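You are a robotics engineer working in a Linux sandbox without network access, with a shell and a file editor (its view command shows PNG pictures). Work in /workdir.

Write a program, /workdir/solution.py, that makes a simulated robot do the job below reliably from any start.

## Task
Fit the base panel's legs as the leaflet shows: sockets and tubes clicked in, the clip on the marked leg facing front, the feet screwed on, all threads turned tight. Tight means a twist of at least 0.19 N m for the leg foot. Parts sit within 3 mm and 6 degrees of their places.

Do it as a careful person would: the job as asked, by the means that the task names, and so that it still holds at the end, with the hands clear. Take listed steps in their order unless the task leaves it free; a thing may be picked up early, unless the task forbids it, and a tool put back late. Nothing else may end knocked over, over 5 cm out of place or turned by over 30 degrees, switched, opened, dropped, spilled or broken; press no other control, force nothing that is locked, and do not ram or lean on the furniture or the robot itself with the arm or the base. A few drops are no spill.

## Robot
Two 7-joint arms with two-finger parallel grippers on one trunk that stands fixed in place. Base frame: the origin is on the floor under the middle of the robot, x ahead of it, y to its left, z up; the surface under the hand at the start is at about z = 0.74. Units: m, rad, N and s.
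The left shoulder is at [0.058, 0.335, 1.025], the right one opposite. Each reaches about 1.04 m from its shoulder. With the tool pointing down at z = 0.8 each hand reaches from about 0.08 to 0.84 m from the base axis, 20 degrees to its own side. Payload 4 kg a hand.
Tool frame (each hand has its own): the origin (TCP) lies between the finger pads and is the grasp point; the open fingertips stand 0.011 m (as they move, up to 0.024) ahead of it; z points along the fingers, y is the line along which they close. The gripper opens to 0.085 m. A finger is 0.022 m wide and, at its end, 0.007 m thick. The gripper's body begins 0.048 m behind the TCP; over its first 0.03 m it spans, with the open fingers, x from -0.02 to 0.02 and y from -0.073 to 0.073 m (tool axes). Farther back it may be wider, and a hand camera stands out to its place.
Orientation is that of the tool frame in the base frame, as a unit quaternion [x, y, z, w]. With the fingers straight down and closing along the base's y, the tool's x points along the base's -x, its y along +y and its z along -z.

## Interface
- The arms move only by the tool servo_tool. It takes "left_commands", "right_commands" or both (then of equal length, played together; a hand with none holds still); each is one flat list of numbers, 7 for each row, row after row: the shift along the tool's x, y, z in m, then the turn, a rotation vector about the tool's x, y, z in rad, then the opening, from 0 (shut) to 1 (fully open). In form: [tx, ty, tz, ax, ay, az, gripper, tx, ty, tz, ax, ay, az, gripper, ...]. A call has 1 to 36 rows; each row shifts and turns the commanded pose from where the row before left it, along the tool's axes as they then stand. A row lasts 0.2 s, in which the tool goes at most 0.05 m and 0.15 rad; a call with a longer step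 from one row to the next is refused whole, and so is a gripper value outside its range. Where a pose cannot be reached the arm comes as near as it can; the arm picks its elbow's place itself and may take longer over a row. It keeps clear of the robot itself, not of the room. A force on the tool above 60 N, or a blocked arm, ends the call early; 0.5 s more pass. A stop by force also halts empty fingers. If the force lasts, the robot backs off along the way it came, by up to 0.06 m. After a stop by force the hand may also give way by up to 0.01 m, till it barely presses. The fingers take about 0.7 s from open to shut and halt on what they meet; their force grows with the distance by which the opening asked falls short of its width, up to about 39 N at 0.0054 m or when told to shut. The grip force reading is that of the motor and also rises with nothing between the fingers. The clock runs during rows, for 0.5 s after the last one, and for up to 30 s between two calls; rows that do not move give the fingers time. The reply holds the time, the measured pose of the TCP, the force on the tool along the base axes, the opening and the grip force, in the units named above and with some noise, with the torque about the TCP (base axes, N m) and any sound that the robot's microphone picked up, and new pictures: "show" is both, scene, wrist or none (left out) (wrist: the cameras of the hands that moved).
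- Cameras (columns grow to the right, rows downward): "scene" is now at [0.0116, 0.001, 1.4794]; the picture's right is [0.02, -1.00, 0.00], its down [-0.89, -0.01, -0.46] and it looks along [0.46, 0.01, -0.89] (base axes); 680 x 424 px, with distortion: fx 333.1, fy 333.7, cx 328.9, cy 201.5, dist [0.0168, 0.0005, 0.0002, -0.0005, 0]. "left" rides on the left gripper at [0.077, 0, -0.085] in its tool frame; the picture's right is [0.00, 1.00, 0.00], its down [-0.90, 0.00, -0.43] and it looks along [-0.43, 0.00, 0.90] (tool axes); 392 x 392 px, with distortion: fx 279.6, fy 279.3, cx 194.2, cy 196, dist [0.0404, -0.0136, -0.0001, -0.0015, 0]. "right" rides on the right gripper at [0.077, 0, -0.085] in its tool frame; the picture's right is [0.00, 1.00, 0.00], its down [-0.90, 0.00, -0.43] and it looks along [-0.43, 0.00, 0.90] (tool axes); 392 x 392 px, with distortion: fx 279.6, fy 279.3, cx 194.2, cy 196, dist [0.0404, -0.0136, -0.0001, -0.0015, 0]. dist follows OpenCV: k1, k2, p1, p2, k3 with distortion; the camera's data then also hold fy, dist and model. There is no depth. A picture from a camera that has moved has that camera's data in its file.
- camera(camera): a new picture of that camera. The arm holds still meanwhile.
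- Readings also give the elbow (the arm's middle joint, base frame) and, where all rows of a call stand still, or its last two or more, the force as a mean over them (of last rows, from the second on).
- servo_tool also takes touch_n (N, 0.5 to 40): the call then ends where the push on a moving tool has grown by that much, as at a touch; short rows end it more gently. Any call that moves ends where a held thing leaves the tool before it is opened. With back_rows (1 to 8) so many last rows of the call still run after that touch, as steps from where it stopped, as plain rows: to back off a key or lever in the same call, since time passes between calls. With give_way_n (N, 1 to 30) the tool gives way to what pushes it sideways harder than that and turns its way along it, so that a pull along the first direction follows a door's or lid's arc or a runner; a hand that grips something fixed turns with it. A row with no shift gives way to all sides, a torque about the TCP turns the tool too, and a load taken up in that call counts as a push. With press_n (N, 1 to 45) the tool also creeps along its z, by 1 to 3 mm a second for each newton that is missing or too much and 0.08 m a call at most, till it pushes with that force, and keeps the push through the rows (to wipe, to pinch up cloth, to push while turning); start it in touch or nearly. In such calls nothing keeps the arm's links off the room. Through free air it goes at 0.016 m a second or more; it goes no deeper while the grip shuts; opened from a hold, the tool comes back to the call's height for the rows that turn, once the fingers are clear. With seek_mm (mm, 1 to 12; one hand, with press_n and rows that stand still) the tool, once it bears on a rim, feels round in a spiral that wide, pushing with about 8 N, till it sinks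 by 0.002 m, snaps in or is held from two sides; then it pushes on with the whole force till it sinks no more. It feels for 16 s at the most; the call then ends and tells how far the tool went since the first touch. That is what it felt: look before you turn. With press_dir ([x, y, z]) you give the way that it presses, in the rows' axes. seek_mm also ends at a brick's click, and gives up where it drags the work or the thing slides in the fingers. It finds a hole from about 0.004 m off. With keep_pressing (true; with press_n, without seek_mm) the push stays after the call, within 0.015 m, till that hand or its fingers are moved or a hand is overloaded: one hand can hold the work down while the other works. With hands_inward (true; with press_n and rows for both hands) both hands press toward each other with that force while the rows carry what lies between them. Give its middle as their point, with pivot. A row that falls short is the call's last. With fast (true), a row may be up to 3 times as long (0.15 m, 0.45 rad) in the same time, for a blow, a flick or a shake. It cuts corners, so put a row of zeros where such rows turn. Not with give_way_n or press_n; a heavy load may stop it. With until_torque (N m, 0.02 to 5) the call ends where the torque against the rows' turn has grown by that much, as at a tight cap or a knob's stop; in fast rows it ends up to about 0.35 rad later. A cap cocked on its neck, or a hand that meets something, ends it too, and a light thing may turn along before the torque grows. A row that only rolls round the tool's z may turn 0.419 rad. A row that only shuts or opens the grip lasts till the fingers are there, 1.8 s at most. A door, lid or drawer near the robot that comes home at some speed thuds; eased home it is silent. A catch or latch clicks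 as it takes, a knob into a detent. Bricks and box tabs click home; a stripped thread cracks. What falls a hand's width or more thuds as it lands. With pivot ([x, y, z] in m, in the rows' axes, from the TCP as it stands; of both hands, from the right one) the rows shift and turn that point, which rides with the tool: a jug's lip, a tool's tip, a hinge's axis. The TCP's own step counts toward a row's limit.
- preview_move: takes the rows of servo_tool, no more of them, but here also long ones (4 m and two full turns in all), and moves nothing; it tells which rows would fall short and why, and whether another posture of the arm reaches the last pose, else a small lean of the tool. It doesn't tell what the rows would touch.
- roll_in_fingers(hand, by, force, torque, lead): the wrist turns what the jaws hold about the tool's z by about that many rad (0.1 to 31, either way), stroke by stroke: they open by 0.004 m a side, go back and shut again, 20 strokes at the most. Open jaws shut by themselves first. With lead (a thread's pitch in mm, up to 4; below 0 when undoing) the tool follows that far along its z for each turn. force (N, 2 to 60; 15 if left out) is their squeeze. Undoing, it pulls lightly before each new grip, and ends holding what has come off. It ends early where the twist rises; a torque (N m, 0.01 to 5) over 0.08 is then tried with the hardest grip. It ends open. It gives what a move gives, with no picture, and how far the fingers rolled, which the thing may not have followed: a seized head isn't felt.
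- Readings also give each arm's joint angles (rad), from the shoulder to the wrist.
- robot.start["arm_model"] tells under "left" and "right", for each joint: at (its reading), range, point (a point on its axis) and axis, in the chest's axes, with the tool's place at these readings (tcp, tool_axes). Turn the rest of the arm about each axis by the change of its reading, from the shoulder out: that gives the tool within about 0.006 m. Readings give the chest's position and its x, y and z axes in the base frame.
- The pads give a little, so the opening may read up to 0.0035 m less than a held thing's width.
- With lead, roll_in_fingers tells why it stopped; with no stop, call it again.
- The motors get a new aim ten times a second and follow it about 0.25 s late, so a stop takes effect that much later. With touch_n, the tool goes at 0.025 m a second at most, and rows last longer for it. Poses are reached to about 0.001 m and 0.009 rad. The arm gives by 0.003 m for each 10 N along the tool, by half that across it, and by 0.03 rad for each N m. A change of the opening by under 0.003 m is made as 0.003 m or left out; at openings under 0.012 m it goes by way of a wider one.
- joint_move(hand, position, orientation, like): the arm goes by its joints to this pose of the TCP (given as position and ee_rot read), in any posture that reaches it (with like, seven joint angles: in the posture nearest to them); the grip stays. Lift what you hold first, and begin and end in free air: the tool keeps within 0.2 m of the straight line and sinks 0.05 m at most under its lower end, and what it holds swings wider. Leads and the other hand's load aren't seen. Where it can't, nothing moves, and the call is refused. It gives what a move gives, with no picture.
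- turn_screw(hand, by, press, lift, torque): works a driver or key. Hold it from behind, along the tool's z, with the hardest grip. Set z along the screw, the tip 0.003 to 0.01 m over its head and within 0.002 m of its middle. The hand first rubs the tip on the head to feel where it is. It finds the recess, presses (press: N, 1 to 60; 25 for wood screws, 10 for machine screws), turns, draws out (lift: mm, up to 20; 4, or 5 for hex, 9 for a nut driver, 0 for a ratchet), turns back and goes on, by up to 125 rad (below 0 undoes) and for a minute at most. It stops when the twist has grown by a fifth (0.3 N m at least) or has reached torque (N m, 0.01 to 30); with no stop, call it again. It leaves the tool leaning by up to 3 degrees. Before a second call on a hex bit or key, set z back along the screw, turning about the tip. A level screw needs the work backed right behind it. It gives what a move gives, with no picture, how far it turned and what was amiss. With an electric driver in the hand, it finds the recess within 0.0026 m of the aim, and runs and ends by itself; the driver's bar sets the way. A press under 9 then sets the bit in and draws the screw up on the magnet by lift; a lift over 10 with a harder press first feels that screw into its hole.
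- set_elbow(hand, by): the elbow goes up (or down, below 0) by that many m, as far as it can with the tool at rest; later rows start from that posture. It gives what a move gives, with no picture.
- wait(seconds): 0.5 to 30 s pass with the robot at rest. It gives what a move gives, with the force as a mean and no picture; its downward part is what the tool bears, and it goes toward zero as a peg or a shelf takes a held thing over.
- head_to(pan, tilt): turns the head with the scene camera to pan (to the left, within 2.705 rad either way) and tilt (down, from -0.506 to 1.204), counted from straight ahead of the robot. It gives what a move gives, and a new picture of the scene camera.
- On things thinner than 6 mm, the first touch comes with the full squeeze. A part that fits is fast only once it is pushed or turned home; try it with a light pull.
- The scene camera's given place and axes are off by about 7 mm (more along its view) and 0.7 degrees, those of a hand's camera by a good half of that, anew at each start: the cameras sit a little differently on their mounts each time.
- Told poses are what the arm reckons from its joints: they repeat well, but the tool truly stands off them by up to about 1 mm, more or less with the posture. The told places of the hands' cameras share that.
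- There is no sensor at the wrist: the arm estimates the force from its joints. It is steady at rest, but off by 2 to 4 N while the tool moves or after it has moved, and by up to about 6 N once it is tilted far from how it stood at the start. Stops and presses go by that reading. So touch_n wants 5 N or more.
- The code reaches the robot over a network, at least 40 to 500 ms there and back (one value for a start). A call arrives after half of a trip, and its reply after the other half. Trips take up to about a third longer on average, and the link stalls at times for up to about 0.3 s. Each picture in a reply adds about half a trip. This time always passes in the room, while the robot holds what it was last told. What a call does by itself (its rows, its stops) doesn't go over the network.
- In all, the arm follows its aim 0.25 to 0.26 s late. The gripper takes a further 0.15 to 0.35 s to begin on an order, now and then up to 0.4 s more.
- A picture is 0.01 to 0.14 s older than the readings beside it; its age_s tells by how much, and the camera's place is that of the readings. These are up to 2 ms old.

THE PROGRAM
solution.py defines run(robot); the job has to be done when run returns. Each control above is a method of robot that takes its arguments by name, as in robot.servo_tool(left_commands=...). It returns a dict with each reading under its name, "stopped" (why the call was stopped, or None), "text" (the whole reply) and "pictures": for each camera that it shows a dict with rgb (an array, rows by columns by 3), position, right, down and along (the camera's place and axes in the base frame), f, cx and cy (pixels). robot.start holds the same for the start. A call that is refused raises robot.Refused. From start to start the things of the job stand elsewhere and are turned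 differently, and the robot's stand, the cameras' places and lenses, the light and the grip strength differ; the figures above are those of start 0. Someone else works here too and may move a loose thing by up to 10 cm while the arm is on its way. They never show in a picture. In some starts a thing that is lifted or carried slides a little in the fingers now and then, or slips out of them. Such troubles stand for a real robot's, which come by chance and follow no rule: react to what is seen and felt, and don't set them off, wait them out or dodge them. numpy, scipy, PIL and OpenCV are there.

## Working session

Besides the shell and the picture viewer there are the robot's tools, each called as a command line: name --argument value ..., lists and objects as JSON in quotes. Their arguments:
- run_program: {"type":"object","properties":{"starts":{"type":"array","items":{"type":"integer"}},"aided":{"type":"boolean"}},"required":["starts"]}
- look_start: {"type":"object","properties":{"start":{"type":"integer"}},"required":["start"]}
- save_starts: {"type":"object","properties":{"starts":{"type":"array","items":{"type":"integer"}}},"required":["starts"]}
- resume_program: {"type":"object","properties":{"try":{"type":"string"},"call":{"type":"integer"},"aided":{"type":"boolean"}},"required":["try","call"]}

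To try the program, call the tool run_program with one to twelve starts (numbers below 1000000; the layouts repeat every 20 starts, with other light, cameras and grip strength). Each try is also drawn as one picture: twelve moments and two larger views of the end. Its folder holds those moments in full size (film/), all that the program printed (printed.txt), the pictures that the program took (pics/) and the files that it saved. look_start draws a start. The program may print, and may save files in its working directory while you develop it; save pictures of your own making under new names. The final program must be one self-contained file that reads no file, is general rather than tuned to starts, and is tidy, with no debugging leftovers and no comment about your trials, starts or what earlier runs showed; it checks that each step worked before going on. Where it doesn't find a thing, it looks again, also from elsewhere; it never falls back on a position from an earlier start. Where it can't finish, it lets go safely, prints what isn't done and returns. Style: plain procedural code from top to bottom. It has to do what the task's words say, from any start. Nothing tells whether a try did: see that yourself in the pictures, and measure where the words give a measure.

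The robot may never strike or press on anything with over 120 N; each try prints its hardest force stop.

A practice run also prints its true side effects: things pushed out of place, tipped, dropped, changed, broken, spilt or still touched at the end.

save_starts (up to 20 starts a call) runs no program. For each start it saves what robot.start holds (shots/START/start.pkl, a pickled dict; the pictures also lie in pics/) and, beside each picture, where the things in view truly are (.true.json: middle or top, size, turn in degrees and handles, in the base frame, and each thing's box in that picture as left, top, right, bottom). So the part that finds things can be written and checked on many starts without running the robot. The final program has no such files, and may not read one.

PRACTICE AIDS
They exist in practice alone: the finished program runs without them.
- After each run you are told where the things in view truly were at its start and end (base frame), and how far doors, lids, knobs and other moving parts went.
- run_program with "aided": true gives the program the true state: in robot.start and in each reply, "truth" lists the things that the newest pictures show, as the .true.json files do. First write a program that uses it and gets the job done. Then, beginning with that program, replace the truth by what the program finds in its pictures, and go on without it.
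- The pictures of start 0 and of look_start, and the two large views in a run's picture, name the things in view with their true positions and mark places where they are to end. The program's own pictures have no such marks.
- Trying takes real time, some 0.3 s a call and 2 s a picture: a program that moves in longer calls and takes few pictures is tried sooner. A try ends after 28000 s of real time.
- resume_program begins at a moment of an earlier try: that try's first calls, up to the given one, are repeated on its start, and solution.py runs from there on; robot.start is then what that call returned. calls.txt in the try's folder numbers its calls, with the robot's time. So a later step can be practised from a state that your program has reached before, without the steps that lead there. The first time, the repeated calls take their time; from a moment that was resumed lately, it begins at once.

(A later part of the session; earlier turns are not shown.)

run_program --starts '[20,21,22,23,24,25,26,27,28,29,30,31]' --aided true

```text
start 20: the program ran to its end; ended at 1515 s after 578 calls; force stops 0; side effects: none; picture: runs/023_start20/film.png
truly, at the start (base frame, m): unit base panel middle [0.384, 0.072, 0.749], turned -86.0 degrees; leg clip middle [0.534, 0.505, 0.751], turned -115.0 degrees; leg socket middle [0.301, 0.47, 0.761], turned -115.0 degrees; leg tube middle [0.549, 0.351, 0.79], turned -97.0 degrees; leg foot middle [0.302, -0.178, 0.767], turned -90.0 degrees; leg socket middle [0.266, 0.393, 0.761], turned -115.0 degrees; leg tube middle [0.49, -0.204, 0.756], turned -145.0 degrees; leg foot middle [0.37, -0.377, 0.764], turned -56.0 degrees; leg socket middle [0.379, 0.434, 0.761], turned -115.0 degrees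; leg tube middle [0.503, 0.415, 0.756], turned 176.0 degrees; leg foot middle [0.245, -0.331, 0.764], turned -104.0 degrees; leg socket middle [0.343, 0.357, 0.761], turned -115.0 degrees; leg tube middle [0.485, -0.347, 0.756], turned 102.0 degrees; leg foot middle [0.387, -0.263, 0.767], turned -90.0 degrees; leaflet middle [0.68, 0.058, 0.873], turned -96.0 degrees; socket board middle [0.322, 0.413, 0.746], turned -115.0 degrees
truly, at the end (base frame, m): unit base panel middle [0.385, 0.072, 0.749], turned -86.0 degrees; leg clip middle [0.276, 0.199, 0.797], turned -87.0 degrees; leg socket middle [0.305, -0.069, 0.767], turned 94.0 degrees; leg tube middle [0.465, 0.213, 0.813], turned 35.0 degrees; leg foot middle [0.484, -0.057, 0.865], turned 34.0 degrees; leg socket middle [0.286, 0.2, 0.767], turned 94.0 degrees; leg tube middle [0.305, -0.069, 0.813], turned -54.0 degrees; leg foot middle [0.305, -0.069, 0.865], turned 70.0 degrees; leg socket middle [0.484, -0.057, 0.767], turned 94.0 degrees; leg tube middle [0.484, -0.057, 0.813], turned -131.0 degrees; leg foot middle [0.286, 0.2, 0.865], turned 20.0 degrees; leg socket middle [0.465, 0.213, 0.767], turned -86.0 degrees; leg tube middle [0.286, 0.2, 0.813], turned 119.0 degrees; leg foot middle [0.465, 0.213, 0.865], turned 34.0 degrees; socket board middle [0.322, 0.413, 0.746], turned -115.0 degrees
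Setback: the fingers have missed the tube.
Setback: the clip is not home.
Setback: no foot is in sight and in reach.
All sockets, tubes, the clip and the feet are fitted.
fitted 13 t 1514.4 calls 578

start 21: the program ran to its end; ended at 1446 s after 538 calls; force stops 0; side effects: none; picture: runs/023_start21/film.png
truly, at the start (base frame, m): unit base panel middle [0.464, 0.072, 0.749], turned -86.0 degrees; leg clip middle [0.515, 0.351, 0.751], turned 90.0 degrees; leg socket middle [0.323, 0.438, 0.761], turned -81.0 degrees; leg tube middle [0.617, 0.309, 0.79], turned -117.0 degrees; leg foot middle [0.278, -0.216, 0.759], turned 88.0 degrees; leg socket middle [0.336, 0.354, 0.761], turned -81.0 degrees; leg tube middle [0.561, -0.216, 0.79], turned -100.0 degrees; leg foot middle [0.679, -0.276, 0.764], turned -77.0 degrees; leg socket middle [0.407, 0.451, 0.761], turned -81.0 degrees; leg tube middle [0.638, 0.378, 0.756], turned -15.0 degrees; leg foot middle [0.457, -0.355, 0.764], turned -31.0 degrees; leg socket middle [0.42, 0.367, 0.761], turned -81.0 degrees; leg tube middle [0.605, -0.302, 0.756], turned 31.0 degrees; leg foot middle [0.306, -0.375, 0.764], turned 12.0 degrees; foot board middle [0.395, -0.22, 0.752], turned -90.0 degrees; leaflet middle [0.796, 0.04, 0.873], turned -90.0 degrees
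truly, at the end (base frame, m): unit base panel middle [0.465, 0.072, 0.749], turned -86.0 degrees; leg clip middle [0.357, 0.2, 0.797], turned -88.0 degrees; leg socket middle [0.366, 0.201, 0.767], turned -86.0 degrees; leg tube middle [0.546, 0.213, 0.813], turned 6.0 degrees; leg foot middle [0.546, 0.213, 0.865], turned 163.0 degrees; leg socket middle [0.384, -0.068, 0.767], turned -86.0 degrees; leg tube middle [0.384, -0.068, 0.813], turned 24.0 degrees; leg foot middle [0.384, -0.068, 0.865], turned -128.0 degrees; leg socket middle [0.546, 0.213, 0.767], turned -86.0 degrees; leg tube middle [0.564, -0.056, 0.813], turned -152.0 degrees; leg foot middle [0.366, 0.201, 0.865], turned 94.0 degrees; leg socket middle [0.564, -0.056, 0.767], turned -86.0 degrees; leg tube middle [0.366, 0.201, 0.813], turned 144.0 degrees; leg foot middle [0.564, -0.056, 0.865], turned -71.0 degrees; socket board middle [0.371, 0.403, 0.746], turned -81.0 degrees
Setback: no clip is in sight and in reach.
All sockets, tubes, the clip and the feet are fitted.
fitted 13 t 1445.9 calls 538

start 22: the program ran to its end; ended at 1769 s after 623 calls; force stops 0; side effects: none; picture: runs/023_start22/film.png
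truly, at the start (base frame, m): unit base panel middle [0.426, 0.036, 0.749], turned -93.0 degrees; leg clip middle [0.555, 0.45, 0.751], turned -58.0 degrees; leg socket middle [0.273, 0.371, 0.761], turned -73.0 degrees; leg tube middle [0.576, 0.292, 0.79], turned -81.0 degrees; leg foot middle [0.263, -0.222, 0.767], turned -91.0 degrees; leg socket middle [0.298, 0.29, 0.761], turned -73.0 degrees; leg tube middle [0.502, -0.251, 0.79], turned -78.0 degrees; leg foot middle [0.299, -0.428, 0.764], turned -88.0 degrees; leg socket middle [0.354, 0.396, 0.761], turned -73.0 degrees; leg tube middle [0.46, 0.33, 0.756], turned 89.0 degrees; leg foot middle [0.348, -0.223, 0.767], turned -91.0 degrees; leg socket middle [0.379, 0.315, 0.761], turned -73.0 degrees; leg tube middle [0.618, -0.259, 0.756], turned -10.0 degrees; leg foot middle [0.496, -0.38, 0.764], turned -85.0 degrees; socket board middle [0.326, 0.343, 0.746], turned -73.0 degrees; leaflet middle [0.715, 0.052, 0.873], turned -88.0 degrees
truly, at the end (base frame, m): unit base panel middle [0.426, 0.036, 0.749], turned -93.0 degrees; leg clip middle [0.335, 0.176, 0.797], turned -94.0 degrees; leg socket middle [0.344, 0.176, 0.767], turned 86.0 degrees; leg tube middle [0.344, 0.176, 0.813], turned 118.0 degrees; leg foot middle [0.524, 0.166, 0.865], turned 101.0 degrees; leg socket middle [0.524, 0.166, 0.767], turned 87.0 degrees; leg tube middle [0.524, 0.166, 0.813], turned 28.0 degrees; leg foot middle [0.329, -0.094, 0.865], turned -153.0 degrees; leg socket middle [0.329, -0.094, 0.767], turned -93.0 degrees; leg tube middle [0.509, -0.104, 0.813], turned -139.0 degrees; leg foot middle [0.509, -0.104, 0.865], turned 102.0 degrees; leg socket middle [0.509, -0.104, 0.767], turned -93.0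 degrees; leg tube middle [0.329, -0.094, 0.813], turned 107.0 degrees; leg foot middle [0.344, 0.176, 0.865], turned 27.0 degrees; socket board middle [0.326, 0.343, 0.746], turned -73.0 degrees
Setback: the tube has slipped out of the fingers.
Setback: the tube has slipped out of the fingers.
Setback: no tube is in sight and in reach.
Setback: no tube is in sight and in reach.
Setback: no tube is in sight and in reach.
Setback: no tube is in sight and in reach.
Setback: the tube has slipped out of the fingers.
Setback: the clip is not home.
All sockets, tubes, the clip and the feet are fitted.
fitted 13 t 1768.9 calls 623

start 23: the program ran to its end; ended at 1456 s after 513 calls; force stops 0; side effects: none; picture: runs/023_start23/film.png
truly, at the start (base frame, m): unit base panel middle [0.365, -0.087, 0.749], turned -87.0 degrees; leg clip middle [0.582, 0.33, 0.751], turned -89.0 degrees; leg socket middle [0.279, 0.264, 0.761], turned -71.0 degrees; leg tube middle [0.484, 0.177, 0.79], turned -75.0 degrees; leg foot middle [0.388, -0.548, 0.764], turned 145.0 degrees; leg socket middle [0.307, 0.184, 0.761], turned -71.0 degrees; leg tube middle [0.59, -0.256, 0.79], turned -123.0 degrees; leg foot middle [0.486, -0.439, 0.764], turned 80.0 degrees; leg socket middle [0.359, 0.292, 0.761], turned -71.0 degrees; leg tube middle [0.488, 0.247, 0.79], turned -82.0 degrees; leg foot middle [0.388, -0.327, 0.767], turned -90.0 degrees; leg socket middle [0.387, 0.211, 0.761], turned -71.0 degrees; leg tube middle [0.558, -0.337, 0.756], turned -2.0 degrees; leg foot middle [0.388, -0.412, 0.767], turned -90.0 degrees; foot board middle [0.345, -0.37, 0.752], turned -90.0 degrees; socket board middle [0.333, 0.238, 0.746], turned -71.0 degrees
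truly, at the end (base frame, m): unit base panel middle [0.365, -0.087, 0.749], turned -87.0 degrees; leg clip middle [0.259, 0.043, 0.797], turned -87.0 degrees; leg socket middle [0.461, -0.218, 0.767], turned 93.0 degrees; leg tube middle [0.269, 0.043, 0.813], turned 74.0 degrees; leg foot middle [0.269, 0.043, 0.865], turned -80.0 degrees; leg socket middle [0.449, 0.051, 0.767], turned -87.0 degrees; leg tube middle [0.461, -0.218, 0.813], turned 75.0 degrees; leg foot middle [0.461, -0.218, 0.865], turned -5.0 degrees; leg socket middle [0.269, 0.043, 0.767], turned -87.0 degrees; leg tube middle [0.449, 0.051, 0.813], turned 62.0 degrees; leg foot middle [0.449, 0.051, 0.865], turned 107.0 degrees; leg socket middle [0.282, -0.226, 0.767], turned 92.0 degrees; leg tube middle [0.282, -0.226, 0.813], turned 104.0 degrees; leg foot middle [0.282, -0.226, 0.865], turned -65.0 degrees; foot board middle [0.345, -0.37, 0.752], turned -90.0 degrees
Setback: the fingers have missed the tube.
Setback: the clip is not home.
All sockets, tubes, the clip and the feet are fitted.
fitted 13 t 1455.9 calls 513

start 24: the program ran to its end; ended at 1283 s after 519 calls; force stops 0; side effects: none; picture: runs/023_start24/film.png
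truly, at the start (base frame, m): unit base panel middle [0.388, -0.119, 0.749], turned -88.0 degrees; leg clip middle [0.512, 0.237, 0.751], turned -113.0 degrees; leg socket middle [0.288, 0.271, 0.761], turned -91.0 degrees; leg tube middle [0.491, 0.133, 0.756], turned -137.0 degrees; leg foot middle [0.241, -0.381, 0.764], turned 8.0 degrees; leg socket middle [0.286, 0.186, 0.761], turned -91.0 degrees; leg tube middle [0.483, -0.356, 0.756], turned -23.0 degrees; leg foot middle [0.267, -0.564, 0.759], turned 87.0 degrees; leg socket middle [0.373, 0.27, 0.761], turned -91.0 degrees; leg tube middle [0.57, 0.161, 0.79], turned -98.0 degrees; leg foot middle [0.652, -0.447, 0.764], turned -128.0 degrees; leg socket middle [0.371, 0.185, 0.761], turned -91.0 degrees; leg tube middle [0.535, -0.547, 0.756], turned -155.0 degrees; leg foot middle [0.37, -0.499, 0.767], turned -95.0 degrees; foot board middle [0.331, -0.453, 0.752], turned -95.0 degrees; socket board middle [0.33, 0.228, 0.746], turned -91.0 degrees
truly, at the end (base frame, m): unit base panel middle [0.389, -0.12, 0.749], turned -89.0 degrees; leg clip middle [0.286, 0.013, 0.797], turned -89.0 degrees; leg socket middle [0.482, -0.252, 0.767], turned -88.0 degrees; leg tube middle [0.302, -0.257, 0.813], turned 30.0 degrees; leg foot middle [0.302, -0.257, 0.865], turned -25.0 degrees; leg socket middle [0.302, -0.257, 0.767], turned -88.0 degrees; leg tube middle [0.475, 0.018, 0.813], turned 46.0 degrees; leg foot middle [0.475, 0.018, 0.865], turned 123.0 degrees; leg socket middle [0.295, 0.013, 0.767], turned 91.0 degrees; leg tube middle [0.295, 0.013, 0.813], turned 16.0 degrees; leg foot middle [0.482, -0.252, 0.865], turned 80.0 degrees; leg socket middle [0.475, 0.018, 0.767], turned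 91.0 degrees; leg tube middle [0.482, -0.252, 0.813], turned -164.0 degrees; leg foot middle [0.295, 0.013, 0.865], turned 32.0 degrees; foot board middle [0.331, -0.453, 0.752], turned -95.0 degrees
Setback: the clip is not home.
All sockets, tubes, the clip and the feet are fitted.
fitted 13 t 1283.0 calls 519

start 25: the program ran to its end; ended at 1382 s after 545 calls; force stops 0; side effects: none; picture: runs/023_start25/film.png
truly, at the start (base frame, m): unit base panel middle [0.447, 0.038, 0.749], turned -86.0 degrees; leg clip middle [0.553, 0.445, 0.751], turned -69.0 degrees; leg socket middle [0.351, 0.4, 0.761], turned -108.0 degrees; leg tube middle [0.604, 0.269, 0.79], turned -73.0 degrees; leg foot middle [0.428, -0.373, 0.764], turned 104.0 degrees; leg socket middle [0.325, 0.319, 0.761], turned -108.0 degrees; leg tube middle [0.599, -0.21, 0.756], turned -26.0 degrees; leg foot middle [0.298, -0.39, 0.764], turned 128.0 degrees; leg socket middle [0.431, 0.374, 0.761], turned -108.0 degrees; leg tube middle [0.58, 0.346, 0.79], turned -66.0 degrees; leg foot middle [0.4, -0.226, 0.767], turned -91.0 degrees; leg socket middle [0.406, 0.293, 0.761], turned -108.0 degrees; leg tube middle [0.542, -0.383, 0.756], turned 167.0 degrees; leg foot middle [0.606, -0.307, 0.764], turned -123.0 degrees; foot board middle [0.357, -0.268, 0.752], turned -91.0 degrees; socket board middle [0.378, 0.346, 0.746], turned -108.0 degrees
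truly, at the end (base frame, m): unit base panel middle [0.448, 0.038, 0.749], turned -86.0 degrees; leg clip middle [0.34, 0.166, 0.797], turned -86.0 degrees; leg socket middle [0.367, -0.102, 0.767], turned -86.0 degrees; leg tube middle [0.367, -0.102, 0.813], turned -32.0 degrees; leg foot middle [0.35, 0.167, 0.865], turned -61.0 degrees; leg socket middle [0.35, 0.167, 0.767], turned -86.0 degrees; leg tube middle [0.529, 0.178, 0.813], turned 63.0 degrees; leg foot middle [0.546, -0.091, 0.865], turned 41.0 degrees; leg socket middle [0.546, -0.091, 0.767], turned -86.0 degrees; leg tube middle [0.35, 0.167, 0.813], turned 64.0 degrees; leg foot middle [0.529, 0.178, 0.865], turned 116.0 degrees; leg socket middle [0.529, 0.178, 0.767], turned -86.0 degrees; leg tube middle [0.546, -0.091, 0.813], turned -56.0 degrees; leg foot middle [0.367, -0.102, 0.865], turned 3.0 degrees; socket board middle [0.378, 0.346, 0.746], turned -108.0 degrees
Setback: the tube is not where it was.
Setback: the tube has slipped out of the fingers.
Setback: the clip is not home.
All sockets, tubes, the clip and the feet are fitted.
fitted 13 t 1381.7 calls 545

start 26: the program ran to its end; ended at 1285 s after 510 calls; force stops 0; side effects: none; picture: runs/023_start26/film.png
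truly, at the start (base frame, m): unit base panel middle [0.47, 0.045, 0.749], turned -86.0 degrees; leg clip middle [0.569, 0.464, 0.751], turned -65.0 degrees; leg socket middle [0.299, 0.379, 0.761], turned -92.0 degrees; leg tube middle [0.55, 0.296, 0.79], turned -105.0 degrees; leg foot middle [0.292, -0.297, 0.764], turned -95.0 degrees; leg socket middle [0.296, 0.294, 0.761], turned -92.0 degrees; leg tube middle [0.517, -0.181, 0.79], turned -78.0 degrees; leg foot middle [0.372, -0.412, 0.764], turned 50.0 degrees; leg socket middle [0.384, 0.376, 0.761], turned -92.0 degrees; leg tube middle [0.465, 0.271, 0.79], turned -98.0 degrees; leg foot middle [0.659, -0.229, 0.764], turned -39.0 degrees; leg socket middle [0.381, 0.292, 0.761], turned -92.0 degrees; leg tube middle [0.534, -0.306, 0.756], turned 173.0 degrees; leg foot middle [0.473, -0.382, 0.764], turned -175.0 degrees; socket board middle [0.34, 0.335, 0.746], turned -92.0 degrees; foot board middle [0.385, -0.25, 0.752], turned -86.0 degrees
truly, at the end (base frame, m): unit base panel middle [0.47, 0.046, 0.749], turned -87.0 degrees; leg clip middle [0.363, 0.174, 0.797], turned -86.0 degrees; leg socket middle [0.552, 0.186, 0.767], turned 93.0 degrees; leg tube middle [0.372, 0.175, 0.813], turned -69.0 degrees; leg foot middle [0.552, 0.186, 0.865], turned -125.0 degrees; leg socket middle [0.372, 0.175, 0.767], turned 93.0 degrees; leg tube middle [0.389, -0.095, 0.813], turned 55.0 degrees; leg foot middle [0.389, -0.095, 0.865], turned -12.0 degrees; leg socket middle [0.568, -0.084, 0.767], turned -87.0 degrees; leg tube middle [0.568, -0.084, 0.813], turned 112.0 degrees; leg foot middle [0.568, -0.084, 0.865], turned -124.0 degrees; leg socket middle [0.389, -0.095, 0.767], turned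 -87.0 degrees; leg tube middle [0.552, 0.186, 0.813], turned 57.0 degrees; leg foot middle [0.372, 0.175, 0.865], turned 108.0 degrees; socket board middle [0.34, 0.335, 0.746], turned -92.0 degrees
Setback: the clip is not home.
All sockets, tubes, the clip and the feet are fitted.
fitted 13 t 1284.4 calls 510

start 27: the program ran to its end; ended at 1382 s after 525 calls; force stops 0; side effects: none; picture: runs/023_start27/film.png
truly, at the start (base frame, m): unit base panel middle [0.486, 0.04, 0.749], turned -88.0 degrees; leg clip middle [0.57, 0.458, 0.751], turned -48.0 degrees; leg socket middle [0.317, 0.39, 0.761], turned -76.0 degrees; leg tube middle [0.613, 0.304, 0.79], turned -59.0 degrees; leg foot middle [0.455, -0.425, 0.764], turned 57.0 degrees; leg socket middle [0.337, 0.308, 0.761], turned -76.0 degrees; leg tube middle [0.605, -0.197, 0.79], turned -73.0 degrees; leg foot middle [0.318, -0.364, 0.759], turned -11.0 degrees; leg socket middle [0.399, 0.41, 0.761], turned -76.0 degrees; leg tube middle [0.622, 0.37, 0.79], turned -99.0 degrees; leg foot middle [0.494, -0.205, 0.759], turned -95.0 degrees; leg socket middle [0.419, 0.328, 0.761], turned -76.0 degrees; leg tube middle [0.691, -0.346, 0.756], turned -12.0 degrees; leg foot middle [0.545, -0.305, 0.764], turned -44.0 degrees; foot board middle [0.376, -0.253, 0.752], turned -90.0 degrees; socket board middle [0.368, 0.359, 0.746], turned -76.0 degrees
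truly, at the end (base frame, m): unit base panel middle [0.486, 0.039, 0.749], turned -88.0 degrees; leg clip middle [0.383, 0.171, 0.797], turned -88.0 degrees; leg socket middle [0.392, 0.171, 0.767], turned 92.0 degrees; leg tube middle [0.392, 0.171, 0.813], turned 138.0 degrees; leg foot middle [0.392, 0.171, 0.865], turned -179.0 degrees; leg socket middle [0.4, -0.099, 0.767], turned -88.0 degrees; leg tube middle [0.58, -0.093, 0.813], turned -171.0 degrees; leg foot middle [0.58, -0.093, 0.865], turned -170.0 degrees; leg socket middle [0.572, 0.177, 0.767], turned -88.0 degrees; leg tube middle [0.572, 0.177, 0.813], turned 20.0 degrees; leg foot middle [0.4, -0.099, 0.865], turned 10.0 degrees; leg socket middle [0.58, -0.093, 0.767], turned -88.0 degrees; leg tube middle [0.4, -0.099, 0.813], turned -163.0 degrees; leg foot middle [0.572, 0.177, 0.865], turned 21.0 degrees; socket board middle [0.368, 0.359, 0.746], turned -76.0 degrees
Setback: the socket has not clicked in.
All sockets, tubes, the clip and the feet are fitted.
fitted 13 t 1381.9 calls 525

start 28: the program ran to its end; ended at 1602 s after 584 calls; force stops 0; side effects: none; picture: runs/023_start28/film.png
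truly, at the start (base frame, m): unit base panel middle [0.499, 0.061, 0.749], turned 177.0 degrees; leg clip middle [0.7, 0.393, 0.751], turned -73.0 degrees; leg socket middle [0.333, 0.396, 0.761], turned -87.0 degrees; leg tube middle [0.672, 0.278, 0.79], turned -74.0 degrees; leg foot middle [0.455, -0.156, 0.764], turned 93.0 degrees; leg socket middle [0.337, 0.311, 0.761], turned -87.0 degrees; leg tube middle [0.633, -0.215, 0.756], turned -157.0 degrees; leg foot middle [0.403, -0.312, 0.767], turned -90.0 degrees; leg socket middle [0.418, 0.4, 0.761], turned -87.0 degrees; leg tube middle [0.609, 0.305, 0.756], turned 78.0 degrees; leg foot middle [0.611, -0.382, 0.764], turned -6.0 degrees; leg socket middle [0.422, 0.315, 0.761], turned -87.0 degrees; leg tube middle [0.6, -0.288, 0.79], turned -101.0 degrees; leg foot middle [0.51, -0.444, 0.764], turned 144.0 degrees; foot board middle [0.445, -0.27, 0.752], turned -90.0 degrees; socket board middle [0.378, 0.355, 0.746], turned -87.0 degrees
truly, at the end (base frame, m): unit base panel middle [0.498, 0.06, 0.749], turned 177.0 degrees; leg clip middle [0.638, 0.154, 0.797], turned 179.0 degrees; leg socket middle [0.367, 0.156, 0.767], turned -3.0 degrees; leg tube middle [0.637, 0.144, 0.813], turned -39.0 degrees; leg foot middle [0.359, -0.024, 0.865], turned -159.0 degrees; leg socket middle [0.359, -0.024, 0.767], turned 178.0 degrees; leg tube middle [0.629, -0.036, 0.813], turned 80.0 degrees; leg foot middle [0.629, -0.036, 0.865], turned -59.0 degrees; leg socket middle [0.637, 0.144, 0.767], turned -2.0 degrees; leg tube middle [0.359, -0.024, 0.813], turned -123.0 degrees; leg foot middle [0.637, 0.144, 0.865], turned 38.0 degrees; leg socket middle [0.629, -0.036, 0.767], turned 177.0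 degrees; leg tube middle [0.367, 0.156, 0.813], turned -71.0 degrees; leg foot middle [0.367, 0.156, 0.865], turned 167.0 degrees; socket board middle [0.378, 0.355, 0.746], turned -87.0 degrees
Setback: the tube has slipped out of the fingers.
Setback: the fingers have missed the foot.
Setback: the foot has slipped out of the fingers.
All sockets, tubes, the clip and the feet are fitted.
fitted 13 t 1601.5 calls 584

start 29: the program ran to its end; ended at 619 s after 284 calls; force stops 0; side effects: lg tube2 is still touched; picture: runs/023_start29/film.png
truly, at the start (base frame, m): unit base panel middle [0.365, 0.027, 0.749], turned -95.0 degrees; leg clip middle [0.361, 0.462, 0.751], turned -117.0 degrees; leg socket middle [0.261, 0.374, 0.761], turned -97.0 degrees; leg tube middle [0.51, 0.282, 0.756], turned -161.0 degrees; leg foot middle [0.498, -0.399, 0.764], turned 116.0 degrees; leg socket middle [0.25, 0.29, 0.761], turned -97.0 degrees; leg tube middle [0.485, -0.224, 0.79], turned -124.0 degrees; leg foot middle [0.377, -0.426, 0.764], turned 110.0 degrees; leg socket middle [0.345, 0.364, 0.761], turned -97.0 degrees; leg tube middle [0.467, 0.359, 0.756], turned -10.0 degrees; leg foot middle [0.374, -0.226, 0.767], turned -90.0 degrees; leg socket middle [0.334, 0.279, 0.761], turned -97.0 degrees; leg tube middle [0.52, -0.285, 0.79], turned -105.0 degrees; leg foot middle [0.656, -0.255, 0.764], turned -29.0 degrees; leaflet middle [0.734, 0.074, 0.873], turned -87.0 degrees; foot board middle [0.332, -0.268, 0.752], turned -90.0 degrees
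truly, at the end (base frame, m): unit base panel middle [0.36, 0.02, 0.749], turned -97.0 degrees; leg clip middle [0.361, 0.462, 0.751], turned -117.0 degrees; leg socket middle [0.466, 0.144, 0.767], turned -97.0 degrees; leg tube middle [0.466, 0.144, 0.813], turned 38.0 degrees; leg foot middle [0.498, -0.399, 0.764], turned 116.0 degrees; leg socket middle [0.287, 0.165, 0.767], turned -97.0 degrees; leg tube middle [0.434, -0.124, 0.813], turned -15.0 degrees; leg foot middle [0.377, -0.426, 0.764], turned 110.0 degrees; leg socket middle [0.434, -0.124, 0.767], turned -97.0 degrees; leg tube middle [0.268, 0.621, 1.067], turned 95.0 degrees; leg foot middle [0.374, -0.226, 0.767], turned -90.0 degrees; leg socket middle [0.255, -0.103, 0.767], turned -97.0 degrees; leg tube middle [0.255, -0.103, 0.813], turned 7.0 degrees; leg foot middle [0.656, -0.255, 0.764], turned -29.0 degrees; socket board middle [0.298, 0.327, 0.746], turned -97.0 degrees
Setback: there is no place to put the tube down.
Setback: there is no place to put the tube down.
Setback: there is no place to put the tube down.
Setback: there is no place to put the tube down.
Setback: there is no place to put the tube down.
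Setback: there is no place to put the tube down.
Setback: there is no place to put the tube down.
Not fitted: 1 x tube, 1 x clip, 4 x foot.
fitted 7 t 619.0 calls 284

start 30: the program ran to its end; ended at 1829 s after 761 calls; force stops 0; side effects: lg foot1 is still touched; picture: runs/023_start30/film.png
truly, at the start (base frame, m): unit base panel middle [0.387, 0.016, 0.749], turned -91.0 degrees; leg clip middle [0.486, 0.456, 0.751], turned -66.0 degrees; leg socket middle [0.274, 0.379, 0.761], turned -90.0 degrees; leg tube middle [0.494, 0.267, 0.756], turned 106.0 degrees; leg foot middle [0.464, -0.282, 0.759], turned -58.0 degrees; leg socket middle [0.274, 0.294, 0.761], turned -90.0 degrees; leg tube middle [0.49, -0.213, 0.757], turned 122.0 degrees; leg foot middle [0.246, -0.3, 0.764], turned 14.0 degrees; leg socket middle [0.359, 0.38, 0.761], turned -90.0 degrees; leg tube middle [0.512, 0.362, 0.756], turned 167.0 degrees; leg foot middle [0.248, -0.394, 0.764], turned 175.0 degrees; leg socket middle [0.359, 0.295, 0.761], turned -90.0 degrees; leg tube middle [0.593, -0.383, 0.756], turned 111.0 degrees; leg foot middle [0.502, -0.391, 0.764], turned 155.0 degrees; foot board middle [0.345, -0.27, 0.752], turned -90.0 degrees; socket board middle [0.316, 0.337, 0.746], turned -90.0 degrees
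truly, at the end (base frame, m): unit base panel middle [0.39, -0.034, 0.749], turned -91.0 degrees; leg clip middle [0.292, 0.103, 0.797], turned -94.0 degrees; leg socket middle [0.302, 0.103, 0.767], turned 89.0 degrees; leg tube middle [0.478, -0.17, 0.813], turned 124.0 degrees; leg foot middle [0.482, 0.1, 0.865], turned 24.0 degrees; leg socket middle [0.482, 0.1, 0.767], turned 89.0 degrees; leg tube middle [0.298, -0.167, 0.813], turned -31.0 degrees; leg foot middle [0.175, -0.295, 0.759], turned -163.0 degrees; leg socket middle [0.298, -0.167, 0.767], turned -91.0 degrees; leg tube middle [0.302, 0.103, 0.813], turned 44.0 degrees; leg foot middle [0.302, 0.103, 0.865], turned -68.0 degrees; leg socket middle [0.478, -0.17, 0.767], turned -91.0 degrees; leg tube middle [0.482, 0.1, 0.813], turned 131.0 degrees; leg foot middle [0.478, -0.17, 0.865], turned 67.0 degrees; socket board middle [0.316, 0.337, 0.746], turned -90.0 degrees
Setback: the socket does not go in.
Setback: the tube is not where it was.
Setback: the fingers have missed the clip.
Setback: no foot is in sight and in reach.
Setback: no foot is in sight and in reach.
Setback: no foot is in sight and in reach.
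Setback: no foot is in sight and in reach.
Setback: no foot is in sight and in reach.
Setback: no foot is in sight and in reach.
Setback: no foot is in sight and in reach.
Not fitted: 1 x foot.
fitted 12 t 1828.6 calls 761

start 31: the program ran to its end; ended at 1265 s after 526 calls; force stops 0; side effects: none; picture: runs/023_start31/film.png
truly, at the start (base frame, m): unit base panel middle [0.401, -0.006, 0.749], turned -86.0 degrees; leg clip middle [0.496, 0.397, 0.751], turned -89.0 degrees; leg socket middle [0.282, 0.328, 0.761], turned -83.0 degrees; leg tube middle [0.455, 0.263, 0.79], turned -94.0 degrees; leg foot middle [0.355, -0.439, 0.764], turned 0.0 degrees; leg socket middle [0.293, 0.244, 0.761], turned -83.0 degrees; leg tube middle [0.5, -0.232, 0.756], turned -3.0 degrees; leg foot middle [0.228, -0.323, 0.764], turned -88.0 degrees; leg socket middle [0.366, 0.339, 0.761], turned -83.0 degrees; leg tube middle [0.517, 0.251, 0.79], turned -74.0 degrees; leg foot middle [0.657, -0.308, 0.764], turned -163.0 degrees; leg socket middle [0.377, 0.255, 0.761], turned -83.0 degrees; leg tube middle [0.485, -0.319, 0.756], turned 19.0 degrees; leg foot middle [0.47, -0.449, 0.764], turned -28.0 degrees; foot board middle [0.328, -0.314, 0.752], turned -90.0 degrees; leaflet middle [0.738, -0.011, 0.873], turned -79.0 degrees
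truly, at the end (base frame, m): unit base panel middle [0.401, -0.005, 0.749], turned -86.0 degrees; leg clip middle [0.292, 0.122, 0.797], turned -85.0 degrees; leg socket middle [0.301, 0.123, 0.767], turned -86.0 degrees; leg tube middle [0.321, -0.146, 0.813], turned 19.0 degrees; leg foot middle [0.321, -0.146, 0.865], turned 40.0 degrees; leg socket middle [0.321, -0.146, 0.767], turned -86.0 degrees; leg tube middle [0.501, -0.133, 0.813], turned -158.0 degrees; leg foot middle [0.481, 0.136, 0.865], turned -115.0 degrees; leg socket middle [0.481, 0.136, 0.767], turned -86.0 degrees; leg tube middle [0.301, 0.123, 0.813], turned -165.0 degrees; leg foot middle [0.301, 0.123, 0.865], turned 123.0 degrees; leg socket middle [0.501, -0.133, 0.767], turned 94.0 degrees; leg tube middle [0.481, 0.136, 0.813], turned 131.0 degrees; leg foot middle [0.501, -0.133, 0.865], turned 168.0 degrees
All sockets, tubes, the clip and the feet are fitted.
fitted 13 t 1264.9 calls 526
```

```bash
cd /workdir && cat dev/tv.sh; grep -n "!! \|=====\|take\|grip \|see_grip\|put_down\|locate" runs/023_start29/trace.txt | cut -c1-200 | tail -60
```

```text
#!/bin/bash
# tv.sh run from to : compact trace
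awk -v a=$2 -v b=$3 '$1+0>=a && $1+0<=b && $2 ~ /^[0-9.]+$/' /workdir/runs/$1/trace.txt | sed -E "s/\[\"?'?stopped in row ([0-9]+) \((left|right) hand\): the force on the tool changed.*/TOUCH \1/; s/\[?'?stopped in row ([0-9]+) \((left|right) hand\): the torque grew.*/TORQUE \1/; s/ +/ /g; s/\[ /[/g; s/ \]/]/g; s/'//g; s/ \[\]$//; s/\{\} //" | sed -E "s#screw_home/##; s#until_torque#ut#" | cut -c1-${4:-230}
51:  89  200.9 see_grip d [-1.   0.6  0.9] [-0.2 -0.9  0. ] err [-2.4  0.6  0.5] tilt 0.9/1 yaw -0.5
62: 101  224.9 grip slant 0 lean 0 w 0.042 f 40.5 [-0.0384 -0.3218 -0.5595]
69: 107  236.6 ===== socket loose sttttcfff cpu 21
70: 107  236.6 take right [0.2508 0.2897 0.7643] tilt 0 leg 2 cost 0.7
71: 112  253.0 locate 1 merit 0.96 err [ 0.1 -0.3  1.3] tilt 0.2/0 yaw -0.0 n 9
72: 114  255.9 locate 2 merit 0.96 err [ 0.  -0.2  1. ] tilt 0.3/0 yaw -0.1 n 9
74: 119  265.5 grip slant 0 lean 0 w 0.042 f 40.6 [-0.773  -0.2638 -0.0755]
75: 121  267.9 see_grip d [-0.8 -0.4  0.8] [ 0.1 -0.3  0. ] err [-1.   0.2 -0.6] tilt 0.2/0 yaw -0.1
78: 123  271.6 see_grip d [ 0.  -0.4  0.2] [ 0.1 -0.1  0.1] err [-0.6 -0.  -0. ] tilt 0.0/0 yaw -0.4
83: 128  280.1 see_grip d [-3.7 -0.1 -1.2] [ -0.  -11.3  -0.3] err [-0.8 -0.3 -0.1] tilt 11.4/12 yaw -0.4
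87: 133  287.1 see_grip d [-0.4  0.3  0.8] [-0.1  0.1 -0.1] err [-1.4 -0.2  0.1] tilt 0.7/0 yaw -0.2
92: 136  294.3 see_grip d [ 0.   0.1 -0.2] [-0.  -0.1 -0.1] err [-0.2 -0.6 -0. ] tilt 0.2/1 yaw -89.4
97: 141  302.7 see_grip d [-0.  -0.3  0.2] [-0.   0.5 -0.1] err [-1.2 -0.9  0.3] tilt 0.7/0 yaw -89.6
102: 144  310.0 see_grip d [ 0.7  0.2 -0.6] [-0.   0.2  0.1] err [-1.1 -0.7 -0.3] tilt 0.1/1 yaw 0.1
114: 153  328.5 ===== tube loose ttttcfff cpu 24
115: 153  328.5 take left [0.5112 0.2827 0.7555] tilt 90 leg 1 cost 3.9
116: 158  347.5 locate 1 merit 0.89 err [ 2.1  1.1 -0.5] tilt 89.5/90 n 8
117: 160  352.0 locate 2 merit 0.83 err [1.4 0.8 0.2] tilt 89.8/90 n 8
119: 165  361.2 grip slant 42 lean 48 w 0.0328 f 41.1 [0.338  0.1425 0.7288]
120: 167  363.1 see_grip d [ 0.5  0.  -0.1] [-0.   0.6  0. ] err [-0.6  0.3 -0.7] tilt 90.5/90
123: 170  373.8 see_grip d [-1.1  0.2  1.2] [-0.  -0.7  0.1] err [-0.9  0.1 -0.1] tilt 0.6/3
134: 182  398.5 grip slant 0 lean 0 w 0.0328 f 40.4 [0.2646 0.2429 1.1405]
140: 187  407.4 ===== tube loose tttcfff cpu 31
141: 187  407.4 take left [ 0.4839 -0.2238  0.7908] tilt 0 leg 1 cost 0.1
142: 189  416.6 locate 1 merit 0.94 err [-0.  -0.8 -0.1] tilt 0.2/0 n 8
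143: 191  423.6 locate 2 merit 0.91 err [ 0.  -0.4  0.8] tilt 0.2/0 n 8
145: 196  433.1 grip slant 6 lean 6 w 0.0328 f 40.6 [ 0.4907 -0.6133  0.8168]
146: 198  435.1 see_grip d [-0.2 -0.8 -0.1] [-0.1 -0.5  0.8] err [ 1.  -0.5 -1.2] tilt 0.3/0
149: 200  440.6 see_grip d [ 0.1  0.3 -0.3] [-0.1 -0.  -0.4] err [ 0.3 -0.4 -1.6] tilt 0.4/0
161: 209  459.7 ===== tube loose ttcffff cpu 38
162: 209  459.7 take left [ 0.5199 -0.2855  0.7918] tilt 0 leg 3 cost 0.4
163: 211  470.2 locate 1 merit 0.97 err [ 0.5 -0.4  0.5] tilt 0.2/0 n 7
164: 213  473.7 locate 2 merit 0.97 err [ 0.2 -0.3  0.7] tilt 0.3/0 n 7
166: 218  483.4 grip slant 18 lean 18 w 0.0328 f 41.5 [ 0.0591 -0.065   0.0418]
167: 220  485.4 see_grip d [-0.2  0.5 -0.1] [ 0.1 -0.7  1.2] err [ 0.2  0.1 -0.5] tilt 1.0/0
170: 222  491.4 see_grip d [ 0.2 -0.9  0.5] [-0.  -0.5 -2. ] err [ 0.3 -0.4 -0.8] tilt 0.8/1
181: 234  515.5 grip slant 0 lean 0 w 0.0328 f 41.0 [-0.0041  0.3089  0.3405]
188: 240  527.1 ===== tube loose tcffff cpu 43
189: 240  527.1 take left [0.4674 0.36   0.756 ] tilt 90 leg None cost 5.4
190: 242  534.5 locate 1 merit 0.80 err [-1.8  0.2 -2.4] tilt 90.0/90 n 6
191: 244  537.8 locate 2 merit 0.79 err [-2.2  0.2 -3.4] tilt 88.0/90 n 6
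193: 249  547.5 grip slant 20 lean 108 w 0.0328 f 41.2 [ 0.4166 -0.2317 -0.1641]
194: 251  549.5 see_grip d [-0.2  0.3 -7.6] [-0.1  3.2 -0.3] err [ 0.1  0.6 -1. ] tilt 91.3/90
195: 251  549.5 put_down
196: 251  549.5 !! put_down there is no place to put the tube down
197: 251  549.5 !! fit_next there is no place to put the tube down
200: 256  564.6 put_down
201: 256  564.6 !! put_down there is no place to put the tube down
204: 261  574.4 put_down
205: 261  574.4 !! put_down there is no place to put the tube down
208: 266  583.9 put_down
209: 266  583.9 !! put_down there is no place to put the tube down
212: 271  593.8 put_down
213: 271  593.8 !! put_down there is no place to put the tube down
216: 276  603.3 put_down
217: 276  603.3 !! put_down there is no place to put the tube down
220: 281  612.8 put_down
221: 281  612.8 !! put_down there is no place to put the tube down
223: 282  614.2 put_down
224: 282  614.2 !! put_down there is no place to put the tube down
```

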